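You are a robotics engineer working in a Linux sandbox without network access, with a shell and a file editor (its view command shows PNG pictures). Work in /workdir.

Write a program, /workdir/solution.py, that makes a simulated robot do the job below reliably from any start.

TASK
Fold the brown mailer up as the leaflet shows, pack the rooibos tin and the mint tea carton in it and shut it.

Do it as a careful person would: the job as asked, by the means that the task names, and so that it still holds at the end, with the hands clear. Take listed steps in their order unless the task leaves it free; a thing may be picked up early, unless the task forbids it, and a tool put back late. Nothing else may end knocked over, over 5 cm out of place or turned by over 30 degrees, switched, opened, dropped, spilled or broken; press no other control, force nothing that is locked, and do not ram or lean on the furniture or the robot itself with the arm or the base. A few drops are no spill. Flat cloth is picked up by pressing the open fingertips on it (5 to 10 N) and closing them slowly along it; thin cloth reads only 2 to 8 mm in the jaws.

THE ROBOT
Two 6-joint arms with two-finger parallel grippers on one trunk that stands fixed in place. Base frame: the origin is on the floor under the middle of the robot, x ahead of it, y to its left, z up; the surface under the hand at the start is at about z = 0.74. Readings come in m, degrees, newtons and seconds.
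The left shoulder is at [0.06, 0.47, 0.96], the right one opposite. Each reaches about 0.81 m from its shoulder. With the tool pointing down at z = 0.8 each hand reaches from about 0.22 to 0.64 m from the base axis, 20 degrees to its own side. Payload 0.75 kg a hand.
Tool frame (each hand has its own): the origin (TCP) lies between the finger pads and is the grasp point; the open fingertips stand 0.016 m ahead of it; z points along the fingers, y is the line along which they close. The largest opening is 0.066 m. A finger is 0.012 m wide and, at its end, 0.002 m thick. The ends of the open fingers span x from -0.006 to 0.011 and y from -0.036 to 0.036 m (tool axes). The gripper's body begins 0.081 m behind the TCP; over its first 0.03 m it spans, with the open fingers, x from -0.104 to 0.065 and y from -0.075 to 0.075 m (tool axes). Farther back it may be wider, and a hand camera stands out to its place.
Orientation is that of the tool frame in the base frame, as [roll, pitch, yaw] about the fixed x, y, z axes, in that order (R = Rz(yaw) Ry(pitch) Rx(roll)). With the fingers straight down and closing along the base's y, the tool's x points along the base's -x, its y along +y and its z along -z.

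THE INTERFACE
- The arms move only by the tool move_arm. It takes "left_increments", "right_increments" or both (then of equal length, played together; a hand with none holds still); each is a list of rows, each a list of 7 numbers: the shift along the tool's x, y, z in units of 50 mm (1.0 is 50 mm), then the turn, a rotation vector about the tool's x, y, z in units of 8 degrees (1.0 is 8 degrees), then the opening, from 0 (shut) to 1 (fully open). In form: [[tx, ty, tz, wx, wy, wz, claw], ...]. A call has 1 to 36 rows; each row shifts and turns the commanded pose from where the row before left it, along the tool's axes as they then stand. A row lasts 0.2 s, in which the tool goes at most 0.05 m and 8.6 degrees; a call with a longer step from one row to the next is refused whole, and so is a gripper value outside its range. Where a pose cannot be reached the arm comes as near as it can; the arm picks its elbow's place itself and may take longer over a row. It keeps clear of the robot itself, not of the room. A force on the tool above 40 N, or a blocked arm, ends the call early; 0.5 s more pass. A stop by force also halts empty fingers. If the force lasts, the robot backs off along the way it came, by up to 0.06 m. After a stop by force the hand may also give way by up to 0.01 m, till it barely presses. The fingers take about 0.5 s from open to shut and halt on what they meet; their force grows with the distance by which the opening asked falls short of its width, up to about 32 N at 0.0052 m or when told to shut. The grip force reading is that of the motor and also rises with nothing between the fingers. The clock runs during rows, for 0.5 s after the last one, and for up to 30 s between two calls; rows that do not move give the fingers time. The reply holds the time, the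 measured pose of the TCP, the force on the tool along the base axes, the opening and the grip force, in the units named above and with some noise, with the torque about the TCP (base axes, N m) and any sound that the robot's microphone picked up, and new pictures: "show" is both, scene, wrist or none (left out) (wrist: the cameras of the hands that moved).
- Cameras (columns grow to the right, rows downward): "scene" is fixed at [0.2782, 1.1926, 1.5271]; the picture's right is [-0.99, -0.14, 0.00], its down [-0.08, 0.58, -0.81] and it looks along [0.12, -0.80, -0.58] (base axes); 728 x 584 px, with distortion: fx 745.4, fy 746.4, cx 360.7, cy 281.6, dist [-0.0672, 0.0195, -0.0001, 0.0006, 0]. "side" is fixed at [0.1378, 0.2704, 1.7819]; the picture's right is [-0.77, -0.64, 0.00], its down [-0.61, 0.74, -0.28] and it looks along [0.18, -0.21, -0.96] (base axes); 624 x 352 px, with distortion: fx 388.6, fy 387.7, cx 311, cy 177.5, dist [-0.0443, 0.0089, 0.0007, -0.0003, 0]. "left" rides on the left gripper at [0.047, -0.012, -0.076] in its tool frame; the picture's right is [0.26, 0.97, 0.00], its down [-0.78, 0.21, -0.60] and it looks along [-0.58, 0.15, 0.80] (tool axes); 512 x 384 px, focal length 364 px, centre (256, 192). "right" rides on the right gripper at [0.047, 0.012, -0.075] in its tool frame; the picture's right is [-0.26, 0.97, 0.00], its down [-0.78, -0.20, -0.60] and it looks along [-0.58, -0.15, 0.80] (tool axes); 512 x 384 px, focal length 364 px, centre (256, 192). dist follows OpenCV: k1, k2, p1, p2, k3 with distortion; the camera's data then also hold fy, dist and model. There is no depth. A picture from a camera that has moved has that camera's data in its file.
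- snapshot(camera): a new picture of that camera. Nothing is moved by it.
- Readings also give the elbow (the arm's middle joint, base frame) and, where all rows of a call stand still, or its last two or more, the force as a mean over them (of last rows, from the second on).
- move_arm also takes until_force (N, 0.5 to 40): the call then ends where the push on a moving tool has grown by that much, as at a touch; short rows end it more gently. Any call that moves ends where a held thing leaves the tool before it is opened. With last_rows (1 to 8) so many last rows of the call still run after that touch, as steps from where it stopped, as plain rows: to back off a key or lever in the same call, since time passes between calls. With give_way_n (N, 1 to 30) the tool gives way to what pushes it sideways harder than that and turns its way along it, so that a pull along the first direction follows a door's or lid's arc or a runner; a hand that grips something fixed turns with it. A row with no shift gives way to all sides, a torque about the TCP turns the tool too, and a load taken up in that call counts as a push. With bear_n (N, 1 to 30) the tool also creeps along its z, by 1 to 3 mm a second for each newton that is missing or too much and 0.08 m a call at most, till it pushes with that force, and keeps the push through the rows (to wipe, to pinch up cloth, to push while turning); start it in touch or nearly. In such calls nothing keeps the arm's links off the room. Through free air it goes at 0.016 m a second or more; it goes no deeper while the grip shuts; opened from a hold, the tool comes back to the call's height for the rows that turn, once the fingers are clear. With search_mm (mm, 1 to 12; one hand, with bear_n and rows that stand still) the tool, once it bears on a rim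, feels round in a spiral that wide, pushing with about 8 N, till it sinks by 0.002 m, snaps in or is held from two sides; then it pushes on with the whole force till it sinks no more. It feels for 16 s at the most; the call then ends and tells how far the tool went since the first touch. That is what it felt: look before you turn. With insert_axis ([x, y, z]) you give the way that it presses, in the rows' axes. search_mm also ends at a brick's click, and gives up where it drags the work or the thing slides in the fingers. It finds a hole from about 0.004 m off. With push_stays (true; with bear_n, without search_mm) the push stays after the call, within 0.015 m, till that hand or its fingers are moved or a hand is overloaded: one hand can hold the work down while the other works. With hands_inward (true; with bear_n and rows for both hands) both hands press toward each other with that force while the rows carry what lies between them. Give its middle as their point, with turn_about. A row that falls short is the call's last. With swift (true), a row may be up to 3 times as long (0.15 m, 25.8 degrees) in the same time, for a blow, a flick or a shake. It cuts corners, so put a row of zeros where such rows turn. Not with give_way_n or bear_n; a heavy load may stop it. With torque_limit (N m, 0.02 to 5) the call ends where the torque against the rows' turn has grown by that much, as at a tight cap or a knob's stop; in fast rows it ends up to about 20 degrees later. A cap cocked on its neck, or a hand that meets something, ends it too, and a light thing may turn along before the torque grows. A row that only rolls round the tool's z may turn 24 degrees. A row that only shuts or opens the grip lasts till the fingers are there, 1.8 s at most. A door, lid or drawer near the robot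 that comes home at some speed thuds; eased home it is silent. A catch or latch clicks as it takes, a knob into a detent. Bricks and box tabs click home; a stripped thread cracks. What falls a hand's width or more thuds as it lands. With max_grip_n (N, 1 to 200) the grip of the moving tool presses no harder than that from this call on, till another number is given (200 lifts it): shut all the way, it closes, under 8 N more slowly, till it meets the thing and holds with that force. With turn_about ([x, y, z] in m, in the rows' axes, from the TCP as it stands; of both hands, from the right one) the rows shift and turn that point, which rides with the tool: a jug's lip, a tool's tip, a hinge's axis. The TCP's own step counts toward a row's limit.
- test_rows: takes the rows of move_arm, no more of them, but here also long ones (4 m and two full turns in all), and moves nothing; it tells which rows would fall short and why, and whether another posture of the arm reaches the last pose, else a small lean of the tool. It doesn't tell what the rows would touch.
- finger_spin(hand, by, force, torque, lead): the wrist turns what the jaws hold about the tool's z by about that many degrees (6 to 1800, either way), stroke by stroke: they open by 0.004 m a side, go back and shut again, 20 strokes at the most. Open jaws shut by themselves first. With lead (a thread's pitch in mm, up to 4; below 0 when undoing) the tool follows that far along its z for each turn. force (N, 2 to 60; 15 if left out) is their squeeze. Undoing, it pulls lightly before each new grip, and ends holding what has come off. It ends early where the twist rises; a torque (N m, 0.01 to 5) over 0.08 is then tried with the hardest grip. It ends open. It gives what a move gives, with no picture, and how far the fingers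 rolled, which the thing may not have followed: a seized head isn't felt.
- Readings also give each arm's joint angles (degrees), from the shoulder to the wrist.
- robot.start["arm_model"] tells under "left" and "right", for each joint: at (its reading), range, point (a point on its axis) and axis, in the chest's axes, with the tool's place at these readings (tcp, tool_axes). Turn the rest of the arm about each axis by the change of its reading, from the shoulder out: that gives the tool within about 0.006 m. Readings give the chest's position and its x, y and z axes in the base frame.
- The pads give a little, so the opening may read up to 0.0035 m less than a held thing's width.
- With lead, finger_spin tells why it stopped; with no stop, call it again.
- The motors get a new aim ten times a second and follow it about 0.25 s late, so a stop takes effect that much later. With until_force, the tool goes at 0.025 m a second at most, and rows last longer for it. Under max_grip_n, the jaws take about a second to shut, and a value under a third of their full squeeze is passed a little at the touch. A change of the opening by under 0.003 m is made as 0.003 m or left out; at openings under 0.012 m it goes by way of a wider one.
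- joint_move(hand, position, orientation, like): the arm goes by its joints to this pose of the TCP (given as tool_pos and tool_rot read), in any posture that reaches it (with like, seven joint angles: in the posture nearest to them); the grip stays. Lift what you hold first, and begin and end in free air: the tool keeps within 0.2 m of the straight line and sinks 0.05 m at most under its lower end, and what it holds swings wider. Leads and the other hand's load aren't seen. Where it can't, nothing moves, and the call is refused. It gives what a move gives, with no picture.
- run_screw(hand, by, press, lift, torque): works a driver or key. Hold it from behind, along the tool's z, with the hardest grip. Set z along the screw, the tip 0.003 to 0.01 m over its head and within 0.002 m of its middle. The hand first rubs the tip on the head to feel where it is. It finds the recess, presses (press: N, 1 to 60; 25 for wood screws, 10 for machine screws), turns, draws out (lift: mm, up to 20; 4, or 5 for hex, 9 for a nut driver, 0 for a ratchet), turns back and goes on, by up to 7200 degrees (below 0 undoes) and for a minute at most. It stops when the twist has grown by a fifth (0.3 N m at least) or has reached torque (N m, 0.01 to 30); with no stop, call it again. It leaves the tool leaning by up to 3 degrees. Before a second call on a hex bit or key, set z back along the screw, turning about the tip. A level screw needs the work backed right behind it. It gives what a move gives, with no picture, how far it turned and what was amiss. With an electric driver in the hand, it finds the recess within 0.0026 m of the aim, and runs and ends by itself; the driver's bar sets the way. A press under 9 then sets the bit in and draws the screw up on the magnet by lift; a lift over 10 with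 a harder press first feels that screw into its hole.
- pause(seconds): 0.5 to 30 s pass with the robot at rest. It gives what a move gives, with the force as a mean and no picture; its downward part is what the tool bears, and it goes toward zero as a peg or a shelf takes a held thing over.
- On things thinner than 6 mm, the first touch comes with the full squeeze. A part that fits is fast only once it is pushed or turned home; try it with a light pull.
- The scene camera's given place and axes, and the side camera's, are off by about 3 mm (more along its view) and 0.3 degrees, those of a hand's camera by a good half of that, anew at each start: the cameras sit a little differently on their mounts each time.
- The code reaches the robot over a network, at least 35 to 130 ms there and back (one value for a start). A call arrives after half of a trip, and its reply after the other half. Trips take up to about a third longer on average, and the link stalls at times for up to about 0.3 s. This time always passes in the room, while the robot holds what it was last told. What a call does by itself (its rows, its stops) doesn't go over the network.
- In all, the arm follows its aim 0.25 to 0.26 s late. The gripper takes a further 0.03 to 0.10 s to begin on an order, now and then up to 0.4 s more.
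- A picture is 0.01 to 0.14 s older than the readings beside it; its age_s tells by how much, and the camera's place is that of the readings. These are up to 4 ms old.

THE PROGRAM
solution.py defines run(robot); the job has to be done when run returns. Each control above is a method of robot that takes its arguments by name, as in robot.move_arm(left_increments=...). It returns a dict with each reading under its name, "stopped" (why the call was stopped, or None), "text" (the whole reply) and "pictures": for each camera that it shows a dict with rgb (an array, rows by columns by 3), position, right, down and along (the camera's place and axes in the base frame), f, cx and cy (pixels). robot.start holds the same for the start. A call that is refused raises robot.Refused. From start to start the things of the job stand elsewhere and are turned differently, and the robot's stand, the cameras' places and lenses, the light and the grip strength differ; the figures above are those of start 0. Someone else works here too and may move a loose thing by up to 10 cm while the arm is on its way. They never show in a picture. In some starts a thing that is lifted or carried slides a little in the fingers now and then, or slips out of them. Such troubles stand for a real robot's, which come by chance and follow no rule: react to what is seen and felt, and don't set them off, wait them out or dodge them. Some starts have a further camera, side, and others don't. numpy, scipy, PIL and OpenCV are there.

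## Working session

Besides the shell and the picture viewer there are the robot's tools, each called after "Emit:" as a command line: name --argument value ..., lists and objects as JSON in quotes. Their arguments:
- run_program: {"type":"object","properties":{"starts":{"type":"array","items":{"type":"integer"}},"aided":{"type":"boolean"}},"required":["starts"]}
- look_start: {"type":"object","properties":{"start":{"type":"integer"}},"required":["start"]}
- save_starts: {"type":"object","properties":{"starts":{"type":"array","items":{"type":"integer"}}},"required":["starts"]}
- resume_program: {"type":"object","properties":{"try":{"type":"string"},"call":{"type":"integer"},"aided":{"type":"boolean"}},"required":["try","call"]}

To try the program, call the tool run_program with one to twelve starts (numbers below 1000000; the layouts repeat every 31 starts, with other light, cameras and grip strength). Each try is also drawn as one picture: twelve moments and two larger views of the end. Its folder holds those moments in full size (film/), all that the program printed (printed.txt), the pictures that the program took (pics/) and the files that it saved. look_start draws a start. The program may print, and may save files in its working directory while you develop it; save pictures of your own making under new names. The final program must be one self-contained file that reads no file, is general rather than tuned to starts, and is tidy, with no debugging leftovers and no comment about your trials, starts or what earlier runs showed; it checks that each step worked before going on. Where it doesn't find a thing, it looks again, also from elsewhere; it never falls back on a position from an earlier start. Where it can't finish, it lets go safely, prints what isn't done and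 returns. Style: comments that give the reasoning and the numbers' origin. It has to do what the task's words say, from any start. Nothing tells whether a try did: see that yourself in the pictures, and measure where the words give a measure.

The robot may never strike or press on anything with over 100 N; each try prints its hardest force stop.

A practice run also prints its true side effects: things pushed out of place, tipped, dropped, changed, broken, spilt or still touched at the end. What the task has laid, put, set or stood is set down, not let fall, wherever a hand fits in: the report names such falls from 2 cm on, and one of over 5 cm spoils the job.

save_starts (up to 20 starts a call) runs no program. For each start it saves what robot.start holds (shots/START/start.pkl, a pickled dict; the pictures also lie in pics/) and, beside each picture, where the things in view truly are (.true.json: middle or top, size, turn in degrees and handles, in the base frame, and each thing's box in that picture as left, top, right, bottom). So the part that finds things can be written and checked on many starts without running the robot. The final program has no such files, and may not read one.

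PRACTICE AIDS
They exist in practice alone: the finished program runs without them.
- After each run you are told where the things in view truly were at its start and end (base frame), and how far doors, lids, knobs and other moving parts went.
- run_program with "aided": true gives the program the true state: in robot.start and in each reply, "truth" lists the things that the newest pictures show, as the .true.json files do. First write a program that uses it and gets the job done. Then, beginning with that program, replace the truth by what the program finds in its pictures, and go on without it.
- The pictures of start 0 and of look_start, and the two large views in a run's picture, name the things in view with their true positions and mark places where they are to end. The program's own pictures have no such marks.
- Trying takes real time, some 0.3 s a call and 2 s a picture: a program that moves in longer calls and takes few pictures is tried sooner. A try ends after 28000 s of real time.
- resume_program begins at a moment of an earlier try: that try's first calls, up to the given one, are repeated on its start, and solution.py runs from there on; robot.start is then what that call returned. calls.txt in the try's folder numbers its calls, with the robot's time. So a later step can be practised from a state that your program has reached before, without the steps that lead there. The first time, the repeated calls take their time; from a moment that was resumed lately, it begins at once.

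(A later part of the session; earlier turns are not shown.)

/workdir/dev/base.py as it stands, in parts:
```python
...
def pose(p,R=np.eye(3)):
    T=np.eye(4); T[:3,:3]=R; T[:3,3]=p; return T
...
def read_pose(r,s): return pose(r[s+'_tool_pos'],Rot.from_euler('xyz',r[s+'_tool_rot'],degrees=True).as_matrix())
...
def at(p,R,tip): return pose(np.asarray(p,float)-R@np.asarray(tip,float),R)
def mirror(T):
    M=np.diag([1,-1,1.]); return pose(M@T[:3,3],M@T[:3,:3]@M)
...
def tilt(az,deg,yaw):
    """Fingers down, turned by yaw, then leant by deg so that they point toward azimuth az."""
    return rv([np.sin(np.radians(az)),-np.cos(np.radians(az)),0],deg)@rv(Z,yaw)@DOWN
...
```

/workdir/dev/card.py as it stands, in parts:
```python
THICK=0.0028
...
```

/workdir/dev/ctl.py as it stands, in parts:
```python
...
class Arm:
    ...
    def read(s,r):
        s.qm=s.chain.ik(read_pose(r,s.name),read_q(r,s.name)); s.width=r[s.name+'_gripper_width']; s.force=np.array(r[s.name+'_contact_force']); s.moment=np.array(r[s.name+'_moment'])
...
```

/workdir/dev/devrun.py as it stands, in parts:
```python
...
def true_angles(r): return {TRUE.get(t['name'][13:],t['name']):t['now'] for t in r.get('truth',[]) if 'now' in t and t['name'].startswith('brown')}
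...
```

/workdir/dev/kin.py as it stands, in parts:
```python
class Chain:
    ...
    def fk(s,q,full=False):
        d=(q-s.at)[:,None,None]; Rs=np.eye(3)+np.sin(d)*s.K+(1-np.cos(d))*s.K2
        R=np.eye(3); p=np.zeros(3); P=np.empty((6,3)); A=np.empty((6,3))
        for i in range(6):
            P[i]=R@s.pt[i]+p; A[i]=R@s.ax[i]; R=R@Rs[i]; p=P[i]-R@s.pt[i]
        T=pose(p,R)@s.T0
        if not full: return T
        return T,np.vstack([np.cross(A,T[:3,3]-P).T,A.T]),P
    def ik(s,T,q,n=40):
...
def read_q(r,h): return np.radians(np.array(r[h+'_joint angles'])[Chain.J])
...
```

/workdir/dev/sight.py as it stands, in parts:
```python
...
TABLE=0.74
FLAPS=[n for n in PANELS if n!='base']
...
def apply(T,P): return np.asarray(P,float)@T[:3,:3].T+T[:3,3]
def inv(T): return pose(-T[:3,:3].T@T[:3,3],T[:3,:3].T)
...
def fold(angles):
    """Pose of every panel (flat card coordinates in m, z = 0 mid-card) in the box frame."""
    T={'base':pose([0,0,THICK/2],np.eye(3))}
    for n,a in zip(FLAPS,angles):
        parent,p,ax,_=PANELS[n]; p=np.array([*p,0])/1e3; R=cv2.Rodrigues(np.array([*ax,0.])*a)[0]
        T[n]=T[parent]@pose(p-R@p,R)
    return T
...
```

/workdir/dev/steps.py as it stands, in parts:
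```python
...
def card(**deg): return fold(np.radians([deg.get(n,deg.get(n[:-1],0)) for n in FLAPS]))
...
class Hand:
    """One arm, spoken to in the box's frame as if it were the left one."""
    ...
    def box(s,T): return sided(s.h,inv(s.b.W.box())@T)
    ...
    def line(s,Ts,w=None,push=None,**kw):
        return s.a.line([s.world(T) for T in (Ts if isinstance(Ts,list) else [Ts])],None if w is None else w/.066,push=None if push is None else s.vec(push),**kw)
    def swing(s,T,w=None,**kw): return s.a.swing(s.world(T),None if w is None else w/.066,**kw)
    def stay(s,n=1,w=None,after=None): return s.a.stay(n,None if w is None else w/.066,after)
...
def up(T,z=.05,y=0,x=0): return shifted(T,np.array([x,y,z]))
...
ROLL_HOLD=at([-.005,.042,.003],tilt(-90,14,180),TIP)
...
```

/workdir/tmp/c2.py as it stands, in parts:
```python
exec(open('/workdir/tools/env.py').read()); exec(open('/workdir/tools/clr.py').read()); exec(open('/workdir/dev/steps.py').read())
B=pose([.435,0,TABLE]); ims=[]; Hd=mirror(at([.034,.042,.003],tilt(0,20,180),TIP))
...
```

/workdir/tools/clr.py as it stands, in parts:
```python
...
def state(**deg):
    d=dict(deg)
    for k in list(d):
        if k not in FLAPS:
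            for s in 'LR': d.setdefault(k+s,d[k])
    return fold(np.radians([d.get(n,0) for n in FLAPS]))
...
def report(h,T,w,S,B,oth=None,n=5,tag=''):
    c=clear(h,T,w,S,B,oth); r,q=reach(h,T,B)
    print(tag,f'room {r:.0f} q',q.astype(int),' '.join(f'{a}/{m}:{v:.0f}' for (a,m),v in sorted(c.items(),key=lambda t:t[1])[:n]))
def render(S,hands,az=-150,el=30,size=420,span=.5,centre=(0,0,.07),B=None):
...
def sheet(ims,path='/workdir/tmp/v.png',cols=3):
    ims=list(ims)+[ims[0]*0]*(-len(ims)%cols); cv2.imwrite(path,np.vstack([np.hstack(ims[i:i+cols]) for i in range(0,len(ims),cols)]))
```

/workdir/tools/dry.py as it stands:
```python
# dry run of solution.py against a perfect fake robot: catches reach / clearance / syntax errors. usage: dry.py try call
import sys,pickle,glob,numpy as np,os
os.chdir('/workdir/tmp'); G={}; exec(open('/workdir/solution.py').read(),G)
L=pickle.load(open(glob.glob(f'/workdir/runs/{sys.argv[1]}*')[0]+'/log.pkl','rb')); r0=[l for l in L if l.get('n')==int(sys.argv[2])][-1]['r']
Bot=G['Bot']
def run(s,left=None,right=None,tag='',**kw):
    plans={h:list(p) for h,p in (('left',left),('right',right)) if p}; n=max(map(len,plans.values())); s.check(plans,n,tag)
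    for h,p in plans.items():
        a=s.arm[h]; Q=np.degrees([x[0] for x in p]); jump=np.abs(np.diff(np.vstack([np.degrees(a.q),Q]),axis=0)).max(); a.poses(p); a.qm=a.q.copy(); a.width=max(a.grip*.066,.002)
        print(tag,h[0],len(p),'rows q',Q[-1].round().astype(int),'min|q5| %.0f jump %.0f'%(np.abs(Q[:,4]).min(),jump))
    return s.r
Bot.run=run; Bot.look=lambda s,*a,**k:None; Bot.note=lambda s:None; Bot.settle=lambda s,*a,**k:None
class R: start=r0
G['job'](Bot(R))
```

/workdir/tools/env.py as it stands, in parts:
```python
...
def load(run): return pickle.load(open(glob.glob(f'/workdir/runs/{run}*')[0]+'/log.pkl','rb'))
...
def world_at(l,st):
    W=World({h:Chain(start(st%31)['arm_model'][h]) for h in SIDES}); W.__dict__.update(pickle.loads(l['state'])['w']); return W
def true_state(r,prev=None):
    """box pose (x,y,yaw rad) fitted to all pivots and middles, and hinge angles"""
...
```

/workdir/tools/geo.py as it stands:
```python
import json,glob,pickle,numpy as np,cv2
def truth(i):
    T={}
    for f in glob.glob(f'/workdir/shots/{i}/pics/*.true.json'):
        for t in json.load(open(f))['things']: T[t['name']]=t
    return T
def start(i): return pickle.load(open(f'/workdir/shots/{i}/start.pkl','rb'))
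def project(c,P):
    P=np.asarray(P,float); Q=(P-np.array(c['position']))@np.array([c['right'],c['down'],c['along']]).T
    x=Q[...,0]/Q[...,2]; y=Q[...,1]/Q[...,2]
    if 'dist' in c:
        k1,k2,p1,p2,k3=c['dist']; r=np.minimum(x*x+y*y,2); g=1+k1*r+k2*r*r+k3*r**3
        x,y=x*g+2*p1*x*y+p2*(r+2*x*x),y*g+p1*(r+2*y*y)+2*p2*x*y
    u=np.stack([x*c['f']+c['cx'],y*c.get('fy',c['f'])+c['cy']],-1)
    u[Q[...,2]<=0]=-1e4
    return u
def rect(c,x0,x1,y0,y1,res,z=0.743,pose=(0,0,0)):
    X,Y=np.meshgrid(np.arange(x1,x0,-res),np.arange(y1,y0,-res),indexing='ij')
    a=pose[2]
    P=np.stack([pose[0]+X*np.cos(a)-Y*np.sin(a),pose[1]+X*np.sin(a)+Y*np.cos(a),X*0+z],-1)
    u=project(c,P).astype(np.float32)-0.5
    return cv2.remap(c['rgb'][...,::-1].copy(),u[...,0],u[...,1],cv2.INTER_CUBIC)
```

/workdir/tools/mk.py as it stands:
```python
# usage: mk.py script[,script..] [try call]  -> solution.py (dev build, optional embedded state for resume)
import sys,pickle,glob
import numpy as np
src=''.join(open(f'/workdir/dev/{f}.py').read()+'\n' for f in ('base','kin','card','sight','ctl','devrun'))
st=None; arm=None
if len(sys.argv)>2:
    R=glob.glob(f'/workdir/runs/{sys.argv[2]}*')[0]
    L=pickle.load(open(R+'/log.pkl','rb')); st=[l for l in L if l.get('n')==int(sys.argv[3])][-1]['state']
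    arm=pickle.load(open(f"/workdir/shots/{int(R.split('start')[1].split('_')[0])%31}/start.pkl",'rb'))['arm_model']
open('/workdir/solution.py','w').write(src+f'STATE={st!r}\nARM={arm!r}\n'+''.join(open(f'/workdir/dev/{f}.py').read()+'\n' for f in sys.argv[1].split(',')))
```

```bash
cd /workdir
cat > tmp/a1.py <<'E'
exec(open('/workdir/tools/env.py').read())
import sys
for run in sys.argv[1:]:
    print('==',run)
    for l in load(run):
        r=l['r']; A=true_angles(r)
        if 'topR' in A or 'innerR' in A:
            if abs(A.get('innerR',0))+abs(A.get('topR',0))>3: print(l['n'],l['tag'],round(r['clock'],1),{k:round(A[k],1) for k in ('outerR','topR','innerR','fearR','bearR','front','back') if k in A},'w',round(r['right_gripper_width']*1e3,1),'g',r['right_grasp_force'],'F',r['right_contact_force'])
E
python3 tmp/a1.py 037 038 039 040 041 042 043 046 2>&1 | cut -c1-220
```

```text
== 037
91 pry 283.0 {'outerR': 0.0, 'topR': 0.0, 'innerR': 19.7, 'fearR': 98.7, 'bearR': 98.8, 'front': 83.5, 'back': 80.4} w 66.0 g 0.0 F [-0.5, -0.5, -6.3]
92 free 284.3 {'outerR': 0.0, 'topR': 0.0, 'innerR': 19.7, 'fearR': 98.7, 'bearR': 98.8, 'front': 83.5, 'back': 80.4} w 66.0 g 0.2 F [8.2, 6.4, -3.5]
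93 under 290.2 {'outerR': -0.0, 'topR': 0.1, 'innerR': 18.4, 'fearR': 98.7, 'bearR': 98.8, 'front': 83.5, 'back': 80.4} w 0.0 g 22.5 F [-7.5, -7.1, 5.4]
94 roll2 294.1 {'outerR': 27.4, 'topR': 10.2, 'innerR': 38.0, 'fearR': 98.7, 'bearR': 98.8, 'front': 83.5, 'back': 80.4} w 0.0 g 23.3 F [0.4, -2.6, -6.8]
95 roll4 298.0 {'outerR': 72.8, 'topR': 10.2, 'innerR': 38.0, 'fearR': 98.7, 'bearR': 98.8, 'front': 83.5, 'back': 80.4} w 23.8 g 0.5 F [-6.6, -6.8, 4.2]
96 roll6 300.2 {'outerR': 91.9, 'topR': 20.6, 'innerR': 67.4, 'fearR': 106.0, 'bearR': 100.4, 'front': 83.4, 'back': 80.4} w 55.4 g 0.0 F [-7.3, -8.7, 3.2]
97 roll8 302.5 {'outerR': 90.6, 'topR': 15.4, 'innerR': 125.7, 'fearR': 93.6, 'bearR': 92.2, 'front': 83.0, 'back': 80.4} w 33.0 g 1.1 F [-7.2, -8.3, 4.5]
98 roll10 305.4 {'outerR': 90.5, 'topR': 54.3, 'innerR': 122.9, 'fearR': 90.0, 'bearR': 90.0, 'front': 83.2, 'back': 80.8} w 9.7 g 16.5 F [-4.7, -5.2, 8.0]
99 pinch 309.1 {'outerR': 90.4, 'topR': 58.8, 'innerR': 120.7, 'fearR': 89.9, 'bearR': 89.9, 'front': 83.2, 'back': 81.0} w 8.3 g 33.3 F [6.7, 6.6, 13.0]
100 off 311.1 {'outerR': 50.8, 'topR': 30.8, 'innerR': 70.1, 'fearR': 89.4, 'bearR': 87.3, 'front': 83.2, 'back': 81.0} w 40.5 g 0.1 F [-0.3, 1.3, -6.4]
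101 watch 315.1 {'topR': 30.8, 'innerR': 70.1, 'fearR': 89.4, 'bearR': 87.3, 'front': 83.2, 'back': 81.0} w 66.0 g 0.1 F [10.5, 3.3, -3.5]
== 038
100 lift 311.1 {'outerR': 90.4, 'topR': 60.5, 'innerR': 119.1, 'fearR': 89.9, 'bearR': 89.9, 'front': 83.2, 'back': 81.2} w 8.3 g 33.1 F [4.2, 0.9, 14.9]
101 away 312.8 {'outerR': 90.3, 'topR': 61.5, 'innerR': 118.2, 'fearR': 89.9, 'bearR': 89.9, 'front': 83.2} w 8.2 g 32.9 F [4.4, 2.1, 14.0]
102 ease 314.4 {'outerR': 90.3, 'topR': 61.6, 'innerR': 118.1, 'fearR': 89.9, 'bearR': 89.9, 'front': 83.2} w 8.7 g 8.4 F [-0.1, -0.9, 8.6]
103 down8 315.9 {'outerR': 90.3, 'topR': 61.4, 'innerR': 118.2, 'fearR': 89.9, 'bearR': 89.9, 'front': 83.2} w 8.7 g 8.5 F [3.3, 4.6, -2.0]
104 down16 317.4 {'outerR': 90.3, 'topR': 61.4, 'innerR': 118.3, 'fearR': 89.9, 'bearR': 89.9, 'front': 83.2} w 8.8 g 8.6 F [5.7, 5.1, 14.7]
105 down22 318.8 {'outerR': 90.4, 'topR': 61.0, 'innerR': 118.6, 'fearR': 90.0, 'bearR': 90.0, 'front': 83.2} w 9.2 g 5.9 F [1.9, 4.1, 10.7]
106 down28 320.2 {'outerR': 90.4, 'topR': 60.9, 'innerR': 118.7, 'fearR': 90.0, 'bearR': 90.0, 'front': 83.2, 'back': 81.7} w 9.0 g 6.1 F [1.0, 1.5, 11.4]
107 more 321.9 {'outerR': 90.3, 'topR': 61.6, 'innerR': 118.0, 'fearR': 89.9, 'bearR': 89.9, 'front': 83.2, 'back': 81.7} w 8.7 g 11.6 F [3.3, 4.2, 14.6]
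108 more 323.6 {'outerR': 90.3, 'topR': 62.1, 'innerR': 117.6, 'fearR': 89.9, 'bearR': 89.9, 'front': 83.2} w 8.5 g 15.9 F [3.6, 5.4, 13.8]
109 unload 325.4 {'outerR': 90.3, 'topR': 62.2, 'innerR': 117.5, 'fearR': 89.8, 'bearR': 89.9, 'front': 83.2, 'back': 81.7} w 8.5 g 15.8 F [-5.3, -4.8, 5.1]
110 open 327.2 {'outerR': 87.8, 'topR': 43.1, 'innerR': 102.0, 'fearR': 89.5, 'bearR': 89.0, 'front': 83.2, 'back': 81.6} w 40.6 g 0.2 F [-3.2, -1.5, 3.5]
== 039
93 lift 286.2 {'outerR': 0.0, 'topR': 0.0, 'innerR': 19.7, 'fearR': 98.7, 'bearR': 98.8, 'front': 83.5, 'back': 80.4} w 66.0 g 0.0 F [6.9, 5.1, -4.9]
94 shift 287.1 {'outerR': 0.0, 'topR': 0.0, 'innerR': 19.7, 'fearR': 98.7, 'bearR': 98.8, 'front': 83.5, 'back': 80.4} w 66.0 g 0.1 F [7.5, 5.2, -3.9]
95 press 289.3 {'outerR': 0.0, 'topR': 0.1, 'innerR': 19.7, 'fearR': 98.7, 'bearR': 98.8, 'front': 83.5, 'back': 80.4} w 66.0 g 0.0 F [6.1, 5.9, -4.2]
96 under 295.2 {'outerR': -0.0, 'topR': 0.7, 'innerR': 20.0, 'fearR': 98.7, 'bearR': 98.8, 'front': 83.5, 'back': 80.4} w 0.0 g 22.5 F [-9.4, -7.1, 6.0]
97 roll2 299.1 {'outerR': 26.7, 'topR': 10.3, 'innerR': 37.4, 'fearR': 98.7, 'bearR': 98.8, 'front': 83.5, 'back': 80.4} w 0.0 g 22.6 F [-0.3, -0.9, -6.7]
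98 roll4 303.0 {'outerR': 71.2, 'topR': 10.6, 'innerR': 38.8, 'fearR': 98.7, 'bearR': 98.8, 'front': 83.5, 'back': 80.4} w 23.8 g 0.2 F [-7.6, -6.1, 4.2]
99 roll6 305.6 {'outerR': 91.7, 'topR': 15.9, 'innerR': 75.7, 'fearR': 104.3, 'bearR': 99.2, 'front': 83.4, 'back': 80.4} w 55.4 g 0.0 F [1.3, 0.4, 5.5]
100 roll8 308.4 {'outerR': 89.7, 'topR': 11.6, 'innerR': 129.9, 'fearR': 90.7, 'bearR': 89.5, 'front': 83.4, 'back': 80.5} w 33.3 g 0.3 F [-2.1, -3.2, 5.0]
101 roll10 310.9 {'outerR': 90.4, 'topR': 31.8, 'innerR': 127.9, 'fearR': 90.2, 'bearR': 89.9, 'front': 83.4, 'back': 80.7} w 20.9 g 5.1 F [-0.4, 2.7, 2.7]
102 pinch 312.7 {'outerR': 90.5, 'topR': 52.5, 'innerR': 123.3, 'fearR': 90.0, 'bearR': 90.0, 'front': 83.5, 'back': 80.9} w 10.9 g 8.4 F [2.1, 6.7, 1.5]
103 down12 314.6 {'outerR': 90.4, 'topR': 59.4, 'innerR': 120.2, 'fearR': 89.9, 'bearR': 89.9, 'front': 83.5, 'back': 81.0} w 8.7 g 19.0 F [8.5, 12.9, 0.1]
104 down20 316.0 {'outerR': 90.4, 'topR': 60.2, 'innerR': 119.4, 'fearR': 89.9, 'bearR': 89.9, 'front': 83.5, 'back': 81.1} w 8.7 g 19.0 F [1.1, 3.2, 20.7]
105 down24 317.3 {'outerR': 90.4, 'topR': 60.8, 'innerR': 118.8, 'fearR': 89.9, 'bearR': 89.9, 'front': 83.5, 'back': 81.2} w 8.7 g 18.7 F [3.2, 9.1, 23.0]
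106 down28 318.5 {'outerR': 90.3, 'topR': 61.5, 'innerR': 118.2, 'fearR': 89.9, 'bearR': 89.9, 'front': 83.5, 'back': 81.3} w 8.7 g 19.4 F [3.4, 8.6, 26.7]
107 unload 320.4 {'outerR': 90.3, 'topR': 61.6, 'innerR': 118.1, 'fearR': 89.9, 'bearR': 89.9, 'front': 83.5, 'back': 81.4} w 8.7 g 19.0 F [4.4, 7.4, -8.7]
108 off 322.4 {'outerR': 51.2, 'topR': 34.0, 'innerR': 73.8, 'fearR': 89.4, 'bearR': 86.7, 'front': 83.5, 'back': 81.4} w 39.6 g 0.1 F [5.4, 7.9, -5.4]
== 040
104 ease 315.8 {'outerR': 90.4, 'topR': 59.6, 'innerR': 119.9, 'fearR': 89.9, 'bearR': 89.9, 'front': 83.5, 'back': 81.1} w 8.7 g 18.9 F [7.0, 11.0, -0.7]
105 down18 317.3 {'outerR': 90.4, 'topR': 60.1, 'innerR': 119.5, 'fearR': 89.9, 'bearR': 89.9, 'front': 83.5, 'back': 81.2} w 8.7 g 18.7 F [1.9, 7.0, 18.9]
106 down22 318.5 {'outerR': 90.4, 'topR': 60.6, 'innerR': 119.0, 'fearR': 89.9, 'bearR': 89.9, 'front': 83.5, 'back': 81.2} w 8.7 g 18.7 F [2.9, 9.9, 23.0]
107 down26 319.8 {'outerR': 90.3, 'topR': 61.3, 'innerR': 118.3, 'fearR': 89.9, 'bearR': 89.9, 'front': 83.5, 'back': 81.3} w 8.7 g 19.3 F [3.0, 9.9, 26.1]
108 down28 321.1 {'outerR': 90.3, 'topR': 62.1, 'innerR': 117.6, 'fearR': 89.8, 'bearR': 89.8, 'front': 83.5, 'back': 81.4} w 8.7 g 18.7 F [2.5, 8.1, 25.6]
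109 down30 322.3 {'outerR': 90.2, 'topR': 63.0, 'innerR': 116.7, 'fearR': 89.8, 'bearR': 89.8, 'front': 83.5, 'back': 81.5} w 8.7 g 18.7 F [4.4, 7.6, 26.9]
110 unload 324.2 {'outerR': 90.2, 'topR': 63.2, 'innerR': 116.5, 'fearR': 89.8, 'bearR': 89.8, 'front': 83.5, 'back': 81.6} w 8.7 g 19.6 F [3.5, 3.0, -9.3]
111 off 326.2 {'outerR': 51.3, 'topR': 35.5, 'innerR': 73.8, 'fearR': 89.4, 'bearR': 87.5, 'front': 83.5, 'back': 81.6} w 29.8 g 0.1 F [5.3, 9.2, -5.1]
== 041
104 full 315.8 {'outerR': 90.4, 'topR': 59.6, 'innerR': 119.9, 'fearR': 89.9, 'bearR': 89.9, 'front': 83.5, 'back': 81.1} w 8.7 g 18.9 F [7.0, 11.0, -0.7]
105 ease 317.1 {'outerR': 90.4, 'topR': 59.7, 'innerR': 119.9, 'fearR': 89.9, 'bearR': 89.9, 'front': 83.5, 'back': 81.1} w 8.7 g 18.4 F [6.4, 11.6, 0.1]
106 down18 318.5 {'outerR': 90.4, 'topR': 60.2, 'innerR': 119.4, 'fearR': 89.9, 'bearR': 89.9, 'front': 83.5, 'back': 81.2} w 8.7 g 18.5 F [0.4, 6.5, 21.0]
107 down22 319.8 {'outerR': 90.4, 'topR': 60.7, 'innerR': 118.9, 'fearR': 89.9, 'bearR': 89.9, 'front': 83.5, 'back': 81.3} w 8.7 g 18.4 F [0.4, 4.9, 22.3]
108 down26 321.1 {'outerR': 90.3, 'topR': 61.5, 'innerR': 118.1, 'fearR': 89.9, 'bearR': 89.9, 'front': 83.5, 'back': 81.4} w 8.7 g 18.2 F [2.0, 7.1, 23.8]
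109 down28 322.3 {'outerR': 90.3, 'topR': 62.2, 'innerR': 117.5, 'fearR': 89.8, 'bearR': 89.8, 'front': 83.5, 'back': 81.5} w 8.7 g 19.3 F [1.2, 9.3, 26.9]
110 down30 323.6 {'outerR': 90.2, 'topR': 63.0, 'innerR': 116.7, 'fearR': 89.8, 'bearR': 89.8, 'front': 83.5, 'back': 81.5} w 8.7 g 18.8 F [4.5, 10.3, 27.1]
111 unload 325.4 {'outerR': 90.2, 'topR': 63.2, 'innerR': 116.6, 'fearR': 89.8, 'bearR': 89.8, 'front': 83.5, 'back': 81.6} w 8.7 g 19.3 F [2.1, 2.2, -7.2]
112 off 327.5 {'outerR': 51.3, 'topR': 35.3, 'innerR': 73.8, 'fearR': 89.4, 'bearR': 87.5, 'front': 83.5, 'back': 81.6} w 29.8 g 0.1 F [6.0, 8.3, -5.8]
== 042
101 roll10 311.5 {'outerR': 90.5, 'topR': 56.6, 'innerR': 122.4, 'fearR': 90.0, 'bearR': 90.0, 'front': 83.5, 'back': 80.9} w 8.5 g 21.9 F [-3.7, -5.8, 7.8]
102 ease 312.8 {'outerR': 90.4, 'topR': 59.0, 'innerR': 120.5, 'fearR': 89.9, 'bearR': 89.9, 'front': 83.5, 'back': 81.0} w 8.3 g 21.1 F [2.2, 8.2, 10.9]
103 down18 314.6 {'outerR': 90.4, 'topR': 59.5, 'innerR': 120.0, 'fearR': 89.9, 'bearR': 89.9, 'front': 83.5, 'back': 81.1} w 8.5 g 21.5 F [11.2, 18.4, 1.1]
104 down22 315.9 {'outerR': 90.4, 'topR': 60.2, 'innerR': 119.4, 'fearR': 89.9, 'bearR': 89.9, 'front': 83.6, 'back': 81.1} w 8.5 g 21.7 F [3.7, 10.6, 21.3]
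105 down26 317.1 {'outerR': 90.4, 'topR': 60.6, 'innerR': 119.0, 'fearR': 89.9, 'bearR': 89.9, 'front': 83.6, 'back': 81.2} w 8.5 g 22.3 F [6.8, 13.3, 23.9]
106 down28 318.4 {'outerR': 90.3, 'topR': 61.2, 'innerR': 118.5, 'fearR': 89.9, 'bearR': 89.9, 'front': 83.6, 'back': 81.3} w 8.5 g 22.3 F [4.9, 7.6, 25.9]
107 down30 319.6 {'outerR': 90.3, 'topR': 62.0, 'innerR': 117.7, 'fearR': 89.8, 'bearR': 89.8, 'front': 83.6, 'back': 81.4} w 8.7 g 21.7 F [6.5, 12.0, 27.3]
108 unload 321.5 {'outerR': 90.3, 'topR': 61.9, 'innerR': 117.7, 'fearR': 89.8, 'bearR': 89.9, 'front': 83.5, 'back': 81.5} w 8.7 g 22.2 F [3.7, 7.0, -7.7]
109 off 323.5 {'outerR': 51.2, 'topR': 34.8, 'innerR': 72.2, 'fearR': 89.4, 'bearR': 87.6, 'front': 83.5, 'back': 81.5} w 29.6 g 0.2 F [5.0, 8.3, -6.8]
== 043
101 roll10 311.3 {'outerR': 90.4, 'topR': 53.4, 'innerR': 122.7, 'fearR': 90.0, 'bearR': 90.0, 'front': 83.5, 'back': 80.8} w 10.0 g 12.6 F [-2.1, -1.7, 8.1]
102 down18 313.1 {'outerR': 90.4, 'topR': 59.0, 'innerR': 120.3, 'fearR': 89.9, 'bearR': 90.0, 'front': 83.5, 'back': 81.0} w 9.2 g 6.0 F [7.0, 5.0, 1.6]
103 down22 314.6 {'outerR': 90.4, 'topR': 59.9, 'innerR': 119.7, 'bearR': 89.9, 'front': 83.5, 'back': 81.1} w 9.5 g 7.8 F [6.2, 9.1, 11.0]
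104 down26 315.9 {'outerR': 90.4, 'topR': 60.9, 'innerR': 118.8, 'bearR': 90.0, 'front': 83.5, 'back': 81.3} w 9.2 g 6.0 F [-5.9, -5.6, 22.6]
105 down28 317.0 {'outerR': 90.4, 'topR': 65.0, 'innerR': 114.9, 'bearR': 90.0, 'front': 83.5, 'back': 81.7} w 9.2 g 6.4 F [-4.8, -6.1, 5.1]
== 046
94 pry 313.8 {'outerR': 0.1, 'topR': -0.9, 'innerR': 17.1, 'fearR': -0.0, 'bearR': 98.5, 'front': 3.7, 'back': 85.7} w 65.8 g 0.1 F [-0.3, -1.7, -4.3]
95 free 315.0 {'outerR': 0.1, 'topR': -0.9, 'innerR': 17.1, 'fearR': -0.0, 'bearR': 98.5, 'front': 3.7, 'back': 85.7} w 65.8 g 0.0 F [9.0, 6.3, -4.7]
96 under 321.6 {'outerR': 0.0, 'topR': -0.7, 'innerR': 16.6, 'bearR': 98.5, 'front': 3.8, 'back': 85.7} w 0.0 g 23.7 F [-7.8, -9.5, 8.6]
97 roll4 328.7 {'outerR': 72.6, 'topR': 10.1, 'innerR': 36.2, 'bearR': 98.5, 'front': 3.8, 'back': 85.7} w 24.0 g 0.1 F [-6.0, -6.5, 3.4]
98 roll6 331.0 {'outerR': 90.9, 'topR': 15.2, 'innerR': 76.9, 'fearR': -0.0, 'bearR': 100.5, 'front': 3.8, 'back': 85.7} w 55.8 g 0.1 F [1.7, -0.3, 5.4]
99 roll8 333.7 {'outerR': 88.6, 'topR': 10.9, 'innerR': 131.8, 'fearR': -0.0, 'bearR': 89.3, 'front': 3.8, 'back': 85.7} w 33.3 g 0.1 F [-4.0, -6.3, 5.6]
100 roll10 336.5 {'outerR': 90.5, 'topR': 50.9, 'innerR': 125.2, 'fearR': -0.0, 'bearR': 90.0, 'front': 3.8, 'back': 85.9} w 9.9 g 13.2 F [-0.6, 0.7, 6.3]
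101 pinch 339.2 {'outerR': 90.4, 'topR': 59.0, 'innerR': 120.5, 'fearR': -0.0, 'bearR': 89.9, 'front': 3.8, 'back': 86.0} w 9.2 g 5.4 F [5.8, 6.1, 5.7]
```

```bash
cd /workdir; python3 - <<'E'
exec(open('/workdir/tools/env.py').read())
L=load('046'); r=L[-1]['r']
for t in r['truth']: print(t)
print(r['text'][:1500])
E
```

```text
{'name': 'brown mailer', 'centre': [0.408, -0.002, 0.741], 'size': [0.196, 0.113, 0.003], 'yaw': -90.0, 'tilt': 0, 'foot_top_z': [0.74, 0.743]}
{'name': 'rooibos tin', 'centre': [0.378, 0.31, 0.749], 'size': [0.08, 0.05, 0.018], 'yaw': -57.0, 'tilt': 0, 'foot_top_z': [0.74, 0.758]}
{'name': 'brown mailer inside', 'top': [0.412, -0.002, 0.743], 'size': [0.152, 0.086], 'yaw': -90.0}
{'name': 'mint tea carton', 'centre': [0.393, -0.282, 0.749], 'size': [0.086, 0.046, 0.018], 'yaw': 33.0, 'tilt': 0, 'foot_top_z': [0.74, 0.758]}
{'name': 'brown mailer right back ear', 'centre': [0.442, -0.097, 0.773], 'handles': [[0.422, -0.097, 0.771]], 'moves': 'turns', 'axis': [-0.07, 0.0, -1.0], 'pivot': [0.467, -0.097, 0.774], 'now': 89.9, 'shut_open': [90.0, 0.0]}
{'name': 'brown mailer right inner wall', 'centre': [0.408, -0.094, 0.777], 'handles': [[0.408, -0.094, 0.754]], 'moves': 'turns', 'axis': [-1.0, 0.0, 0.0], 'pivot': [0.408, -0.094, 0.808], 'now': 120.5, 'shut_open': [90.0, 0.0]}
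{'name': 'brown mailer right outer wall', 'centre': [0.408, -0.1, 0.773], 'moves': 'turns', 'axis': [-1.0, 0.0, 0.0], 'pivot': [0.408, -0.1, 0.741], 'now': 90.4, 'shut_open': [90.0, 0.0]}
{'name': 'brown mailer right wall top', 'centre': [0.408, -0.097, 0.806], 'moves': 'turns', 'axis': [-1.0, 0.0, 0.0], 'pivot': [0.408, -0.1, 0.804], 'now': 59.0, 'shut_open': [90.0, 0.0]}
{'name': 'brown mailer left back ear', 'centre': [0.442, 0.089, 0.773], 'handles': [[0.423, 0.087, 0.771]], 'moves': 'turns', 'axis': [0.07, 0.0, 1.0], 'pivot': [0.467, 0.093, 0.774], 'now': 98.6, 'shut_open': [90.0, 0.0]}
{'name': 'brown mailer back wall', 'centre': [0.467, -0.002, 0.773], 'moves': 'turns', 'axis': [0.0, -1.0, 0.0], 'pivot': [0.465, -0.002, 0.741], 'now': 86.0, 'shut_open': [90.0, 0.0]}
{'name': 'brown mailer left outer wall', 'centre': [0.408, 0.128, 0.742], 'moves': 'turns', 'axis': [1.0, 0.0, 0.0], 'pivot': [0.408, 0.097, 0.741], 'now': 0.2, 'shut_open': [90.0, 0.0]}
{'name': 'brown mailer right lid wing', 'centre': [0.474, -0.112, 0.86], 'handles': [[0.474, -0.135, 0.871]], 'moves': 'turns', 'axis': [-0.08, 0.0, -1.0], 'pivot': [0.473, -0.089, 0.857], 'now': -0.1, 'shut_open': [90.0, 0.0]}
{'name': 'brown mailer front wall', 'centre': [0.321, -0.002, 0.744], 'moves': 'turns', 'axis': [0.0, 1.0, 0.0], 'pivot': [0.352, -0.002, 0.741], 'now': 3.8, 'shut_open': [90.0, 0.0]}
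{'name': 'brown mailer left front ear', 'centre': [0.322, 0.118, 0.744], 'handles': [[0.325, 0.138, 0.744]], 'moves': 'turns', 'axis': [1.0, 0.0, -0.07], 'pivot': [0.319, 0.093, 0.744], 'now': 0.8, 'shut_open': [90.0, 0.0]}
{'name': 'brown mailer right front ear', 'centre': [0.322, -0.122, 0.743], 'handles': [[0.326, -0.141, 0.743]], 'moves': 'turns', 'axis': [-1.0, 0.0, 0.07], 'pivot': [0.32, -0.097, 0.744], 'now': -0.0, 'shut_open': [90.0, 0.0]}
{'name': 'brown mailer left wall top', 'centre': [0.408, 0.163, 0.742], 'moves': 'turns', 'axis': [1.0, 0.0, 0.0], 'pivot': [0.408, 0.16, 0.742], 'now': -0.0, 'shut_open': [90.0, 0.0]}
clock: 339.2
left_tool_pos: [0.403, 0.0476, 0.7581]
left_tool_rot: [166.5, 0.3, -2.1]
left_contact_force: [2.9, -3.2, 24.0]
left_mean force: [2.38, -1.93, 24.21]
left_moment: [-0.13, -0.31, -0.02]
left_gripper_width: 0.0
left_grasp_force: 25.6
left_joint angles: [47.4, 47.4, 0.0, 76.4, 13.0, 47.5, -142.8]
left_elbow: [0.2371, 0.278, 1.1189]
right_tool_pos: [0.4302, -0.1029, 0.7806]
right_tool_rot: [-173.3, -37.5, -7.9]
right_contact_force: [5.8, 6.1, 5.7]
right_mean force: [5.24, 7.17, 5.11]
right_moment: [-0.07, -0.03, -0.05]
right_gripper_width: 0.0092
right_grasp_force: 5.4
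right_joint angles: [55.5, 38.4, 0.0, 98.7, -61.9, 33.6, -68.4]
right_elbow: [0.1922, -0.2781, 1.1581]
right joints allow a turn about the tool's z of: [240.0, -100.0]
chest position: [-0.0002, 0.0, 0.96]
chest axes: [[1.0, 0.0, 0.0002], [0.0, 1.0, 0.0], [-0.0002, 0.0, 1.0]]
```

```bash
cd /workdir; python3 tools/pics.py 97:r,98:r,99:r,100:r,101:r,99:l 3 0.9 046
```

```text
Traceback (most recent call last):
  File "/workdir/tools/pics.py", line 6, in <module>
    n,c=it.split(':'); l=L[int(n)]; p=l['r']['pictures'][dict(l='left',r='right',s='scene',d='side')[c]]; im=p['rgb'][...,::-1]
                                      ~~~~~~~~~~~~~~~~~~^^^^^^^^^^^^^^^^^^^^^^^^^^^^^^^^^^^^^^^^^^^^^^^^
KeyError: 'left'
```

View /workdir/tmp/v.png

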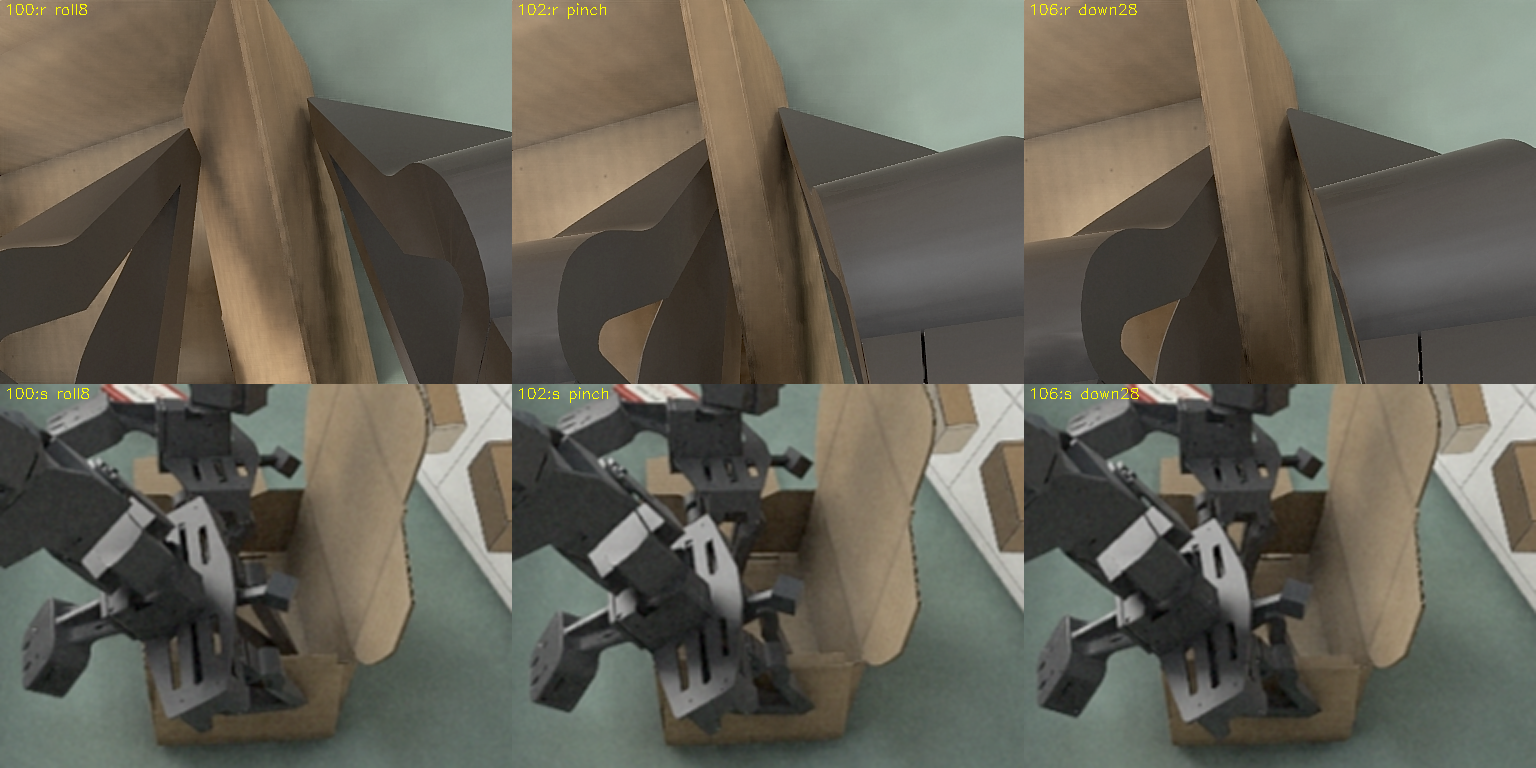

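```bash
cd /workdir; cat > tmp/a2.py <<'E'
exec(open('/workdir/tools/env.py').read()); exec(open('/workdir/tools/clr.py').read())
import sys
run=sys.argv[1]; ims=[]; prev={}
for l in load(run):
    r=l['r']; x,prev=true_state(r,prev)
    if l['n'] in map(int,sys.argv[2].split(',')):
        W=world_at(l,18); h='right'; q=W.chain[h].ik(read_pose(r,h),read_q(r,h)); B=W.box(); T=inv(B)@W.chain[h].fk(q+W.x[W.OFF[h]]); w=r[h+'_gripper_width']
        S=fold(np.radians([prev.get(f,0) for f in FLAPS])); report(h,T,w,S,B,tag=l['tag'],n=6)
        for k in (1,-1):
            p=apply(T,[.003,k*w/2,.0164]); print('   tip',(p*1e3).round(1),'on inner',(apply(inv(S['innerR']),p)*1e3).round(1),'on outer',(apply(inv(S['outerR']),p)*1e3).round(1))
        ims.append(render(S,[(T,w)],az=0.01,el=1,centre=(0,-.085,.06),size=400,span=.16) if 0 else render({k:v for k,v in S.items() if k in('base','outerR','topR','innerR','bearR')},[(T,w)],az=3,el=2,centre=(0,-.085,.06),size=400,span=.16))
sheet(ims,cols=4)
E
python3 tmp/a2.py 046 97,98,99,100
```

```text
roll4 room 38 q [  38   26   99   24   34 -137] f-/innerR:-3 f+/innerR:10 rail/tuck:11 f-/wingR:19 f+/topR:25 f-/lid:26
   tip [  25.  -118.6   95. ] on inner [  25.  -191.2  -13.4] on outer [  25.  -193.6    8.6]
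   tip [ 33.2 -98.8 105.7] on inner [  33.2 -210.2   -1.3] on outer [  33.2 -198.    30.7]
roll6 room 39 q [  50   31  101  -30   20 -100] f-/innerR:0 f+/outerR:7 f+/topR:11 f+/bearR:15 f+/innerR:16 cam/wingR:22
   tip [  32.4 -106.9   55.3] on inner [  32.4 -157.5   16.2] on outer [  32.4 -152.    -9.4]
   tip [ 32.9 -53.8  72.5] on inner [  32.9 -209.6   -3.7] on outer [  32.9 -170.1   43.4]
roll8 room 33 q [ 56  37 101 -69  28 -62] f+/outerR:-4 f+/bearR:0 f-/innerR:3 f+/topR:4 rail/innerR:6 f+/innerR:6
   tip [ 33.4 -97.4  32.8] on inner [  33.4 -198.8   22.8] on outer [  33.4 -129.7    1.7]
   tip [ 33.2 -64.6  38.7] on inner [  33.2 -214.7   -6.4] on outer [  33.2 -134.8   34.6]
roll10 room 32 q [ 56  38  99 -64  33 -71] f+/outerR:-5 f+/bearR:-2 f+/topR:-0 f+/innerR:3 f-/innerR:4 rail/topR:6
   tip [ 33.3 -94.5  31.6] on inner [  33.3 -205.     4.2] on outer [  33.3 -128.5    3.5]
   tip [ 33.2 -84.6  32.2] on inner [  33.2 -205.    -5.7] on outer [  33.2 -129.2   13.4]
```

View /workdir/tmp/v.png

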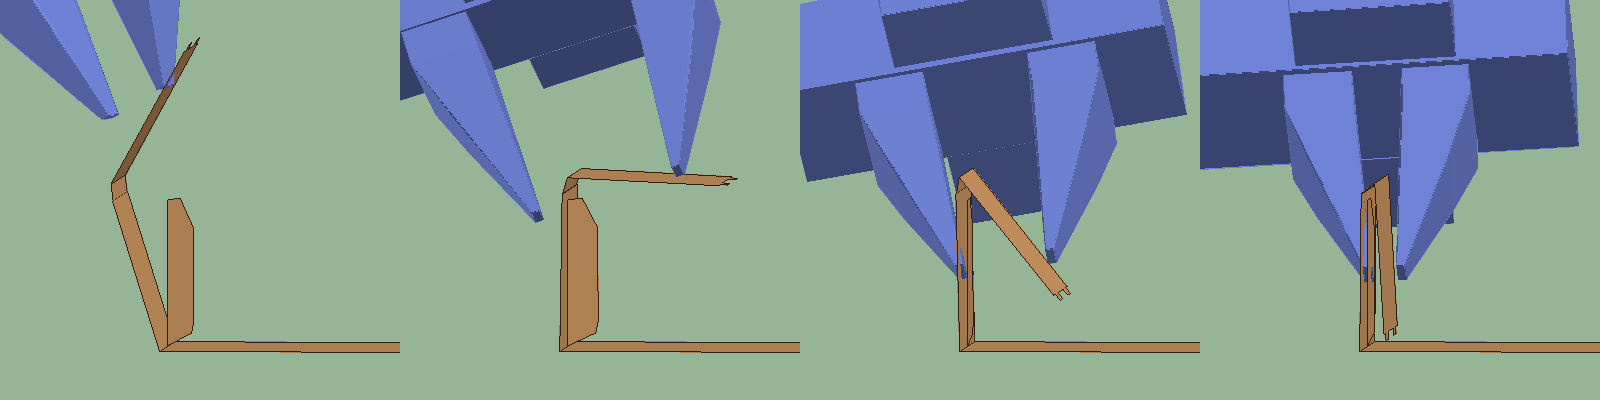

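```bash
cd /workdir
cat >> dev/steps.py <<'E'
EDGE=np.array([.0078,0,.0164])
RAISE=np.array([(0,20,43,45),(15,33,43,45),(30,43,41,50),(48,47,33,60),(68,47,24,70),(88,47,16,78),(91,70,13,80)])
def raise_pose(a,psi,d,lean,x=-.005):
    M=card(outer=a,top=psi/4,inner=psi*3/4)['innerL']; n=-M[:3,2]; R=tilt(-90,lean,-90)
    return at(apply(M,[x,.1681+d/1e3,-THICK/2])+n*.0048*abs(n@R[:,0]),R,TIP)
def ridge_pose(y,z,lean=80,x=-.005): return at([x,y,z],tilt(-90,lean,-90),EDGE)
def push_pose(y,z,lean=27,x=-.008): return at([x,y,z],tilt(90,lean,180),[.003,-.0033,.0164])
E
cat > tmp/c3.py <<'E'
exec(open('/workdir/tools/env.py').read()); exec(open('/workdir/tools/clr.py').read()); exec(open('/workdir/dev/steps.py').read())
B=pose([.41,0,TABLE]); ims=[]; Hd=mirror(ROLL_HOLD); base=dict(front=86,back=86,fearL=90,bearL=90,fearR=90,bearR=90,outerR=90,topR=90,innerR=90)
for i,k in enumerate(RAISE):
    T=raise_pose(*k); S=state(**base,outerL=k[0],topL=k[1]/4,innerL=k[1]*3/4)
    report('left',T,.066,S,B,(Hd,0),tag=f'{k[:2]} {(apply(T,EDGE)*1e3).round()}',n=6)
    if i in(0,3,6): ims.append(render(S,[(T,.066),(Hd,0)],az=180,el=8,centre=(0,.11,.1),size=380,span=.5))
T=ridge_pose(.082,.068)
for y,z,psi,lean in((.03,.085,100,14),(.048,.055,110,14),(.06,.035,135,20),(.09,.025,180,27)):
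    S=state(**base,outerL=90,topL=70,innerL=psi-70); O=push_pose(y,z,lean); report('right',O,0,S,B,(T,.066),tag=f'push {psi}',n=7)
    if psi in(110,180): ims.append(render(S,[(T,.066),(O,0)],az=180,el=8,centre=(0,.09,.1),size=380,span=.45))
report('left',T,.066,S,B,(O,0),n=8); ims.append(render(S,[(T,.066),(O,0)],az=-120,el=30,centre=(0,.09,.1),size=380,span=.45))
sheet(ims,cols=3)
E
python3 tmp/c3.py
```

```text
[ 0 20] [ -5. 214.   8.] room 35 q [  18   35  117   78   44 -140] f+/innerL:-12 f-/innerL:-12 f+/table:8 f-/table:8 cam/table:31 f+/topL:41
[15 33] [ -5. 202.  45.] room 41 q [  19   29  117   73   44 -131] f+/innerL:-6 f-/innerL:-6 f+/topL:43 f-/topL:43 f+/table:45 f-/table:45
[30 43] [ -5. 178.  71.] room 42 q [  21   28  116   77   47 -131] f+/innerL:0 f-/innerL:0 f+/topL:39 f-/topL:39 f+/outerL:45 f-/outerL:45
[48 47] [ -5. 147.  83.] room 35 q [  22   31  115   89   53 -140] f+/innerL:0 f-/innerL:0 f+/wingL:27 f+/topL:29 f-/topL:29 f+/outerL:35
[68 47] [ -5. 116.  85.] room 27 q [  24   37  113  100   61 -148] f+/innerL:0 f-/innerL:0 f+/wingL:16 f+/topL:18 f-/topL:18 f+/outerL:24
[88 47] [-5. 92. 81.] room 21 q [  26   43  110  108   68 -154] f+/innerL:0 f-/innerL:0 f+/wingL:8 f+/topL:9 f-/topL:9 f+/outerL:16
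[91 70] [-5. 85. 76.] room 20 q [  27   45  109  110   69 -155] f+/innerL:0 f-/innerL:0 f+/topL:4 f-/topL:4 f+/wingL:6 f+/outerL:10
push 100 room 20 q [  53   50   54    9   65 -131] cam/lid:14 cam/tuck:15 f+/innerL:27 f-/innerL:27 f-/other:45 rail/lid:49 f+/front:51
push 110 room 14 q [  54   56   48    9   65 -129] f-/innerL:3 f+/innerL:3 cam/lid:12 cam/tuck:15 f-/other:26 cam/wingL:36 f+/other:39
push 135 room 14 q [  53   56   53   14   55 -133] f-/innerL:0 f+/innerL:0 cam/lid:10 f-/other:17 cam/tuck:27 rail/front:28 f+/base:30
push 180 room 10 q [  54   60   50   21   49 -137] f-/innerL:1 f+/innerL:4 f-/fearL:4 f-/topL:5 f+/fearL:7 f-/other:7 f-/outerL:7
 room 19 q [  27   46  108  111   69 -156] f+/topL:-1 f-/topL:-1 f-/innerL:-1 f+/innerL:-1 f-/outerL:1 f+/outerL:1 f+/wingL:5 f-/fearL:5
```

View /workdir/tmp/v.png

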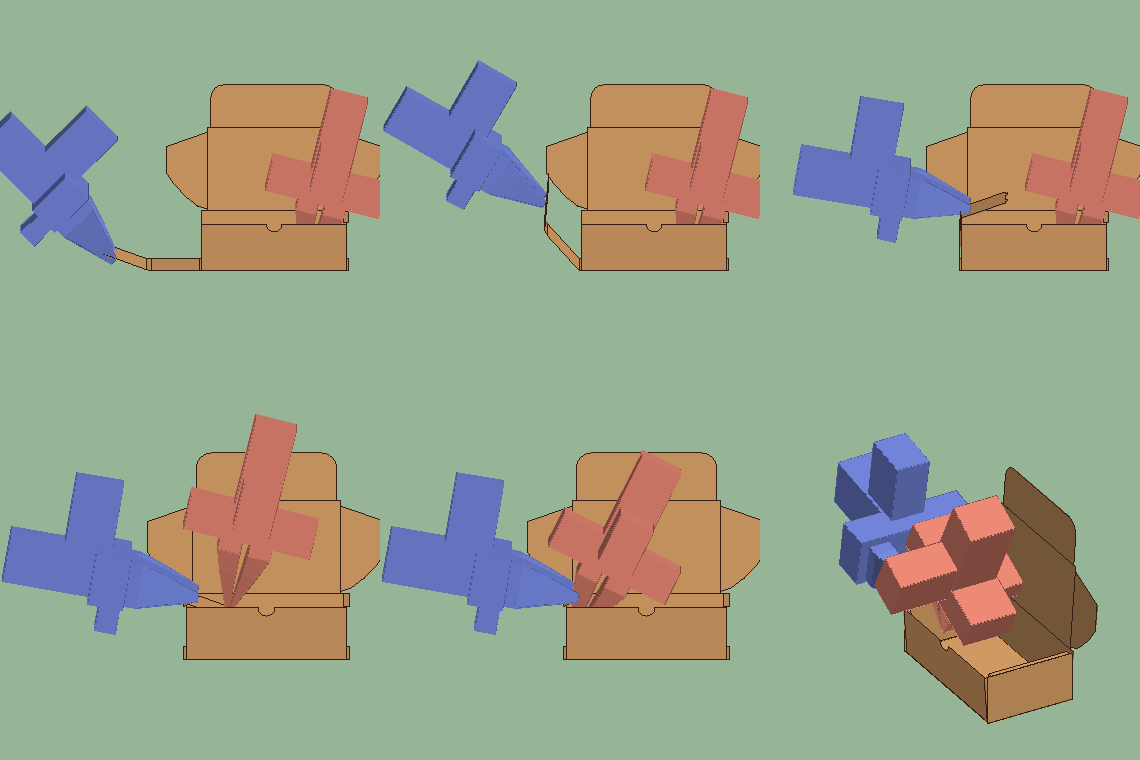

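```bash
cd /workdir; sed -i 's/def raise_pose(a,psi,d,lean,x=-.005)/def raise_pose(a,psi,d,lean,x=-.01)/; s/def ridge_pose(y,z,lean=80,x=-.005)/def ridge_pose(y,z,lean=80,x=-.01)/; s/def push_pose(y,z,lean=27,x=-.008)/def push_pose(y,z,lean=27,x=-.01)/' dev/steps.py
cat > dev/e26.py <<'E'
def job(b):
    O,H=Hand(b,'left'),Hand(b,'right')
    T=raise_pose(*RAISE[0]); H.run(H.line([up(T,.004,.03),up(T,0,.008),T],v=.008,after=H.swing(up(T,.05,.04),.062)),'under')
    K=lambda t:raise_pose(*[np.interp(t,np.arange(len(RAISE)),c) for c in RAISE.T])
    for i,j in ((0,3),(3,5),(5,6)):
        H.run(H.line([K(t) for t in np.arange(i,j,.25)+.25],v=.008),f'raise{j}')
    for y,z,fy,fz in ((.083,.0715,3,6),(.082,.071,6,10),(.080,.070,8,14),(.079,.068,6,18),(.078,.067,3,22)):
        H.run(H.stay(3,after=H.line(ridge_pose(y,z),push=np.array([0,-fy,-fz]))),f'ridge{fz}'); print('   ',H.a.moment,(apply(H.now,EDGE)*1e3).round(1))
E
python3 tools/mk.py steps,e26 046 95; python3 tools/dry.py 046 95 | tail -12
```

```text
raise5 r 8 rows q [  25   42  112  111   69 -153] min|q5| 56 jump 3
raise6 r 4 rows q [  26   44  111  113   71 -155] min|q5| 69 jump 1
ridge6 r 5 rows q [  26   45  111  113   71 -155] min|q5| 71 jump 0
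    [-0.14  0.15  0.03] [-10.   83.   71.5]
ridge10 r 4 rows q [  26   45  110  113   70 -155] min|q5| 70 jump 0
    [-0.14  0.15  0.03] [-10.  82.  71.]
ridge14 r 4 rows q [  26   45  110  113   70 -155] min|q5| 70 jump 0
    [-0.14  0.15  0.03] [-10.  80.  70.]
ridge18 r 4 rows q [  26   46  110  114   70 -155] min|q5| 70 jump 0
    [-0.14  0.15  0.03] [-10.  79.  68.]
ridge22 r 4 rows q [  27   46  110  114   70 -155] min|q5| 70 jump 0
    [-0.14  0.15  0.03] [-10.  78.  67.]
```

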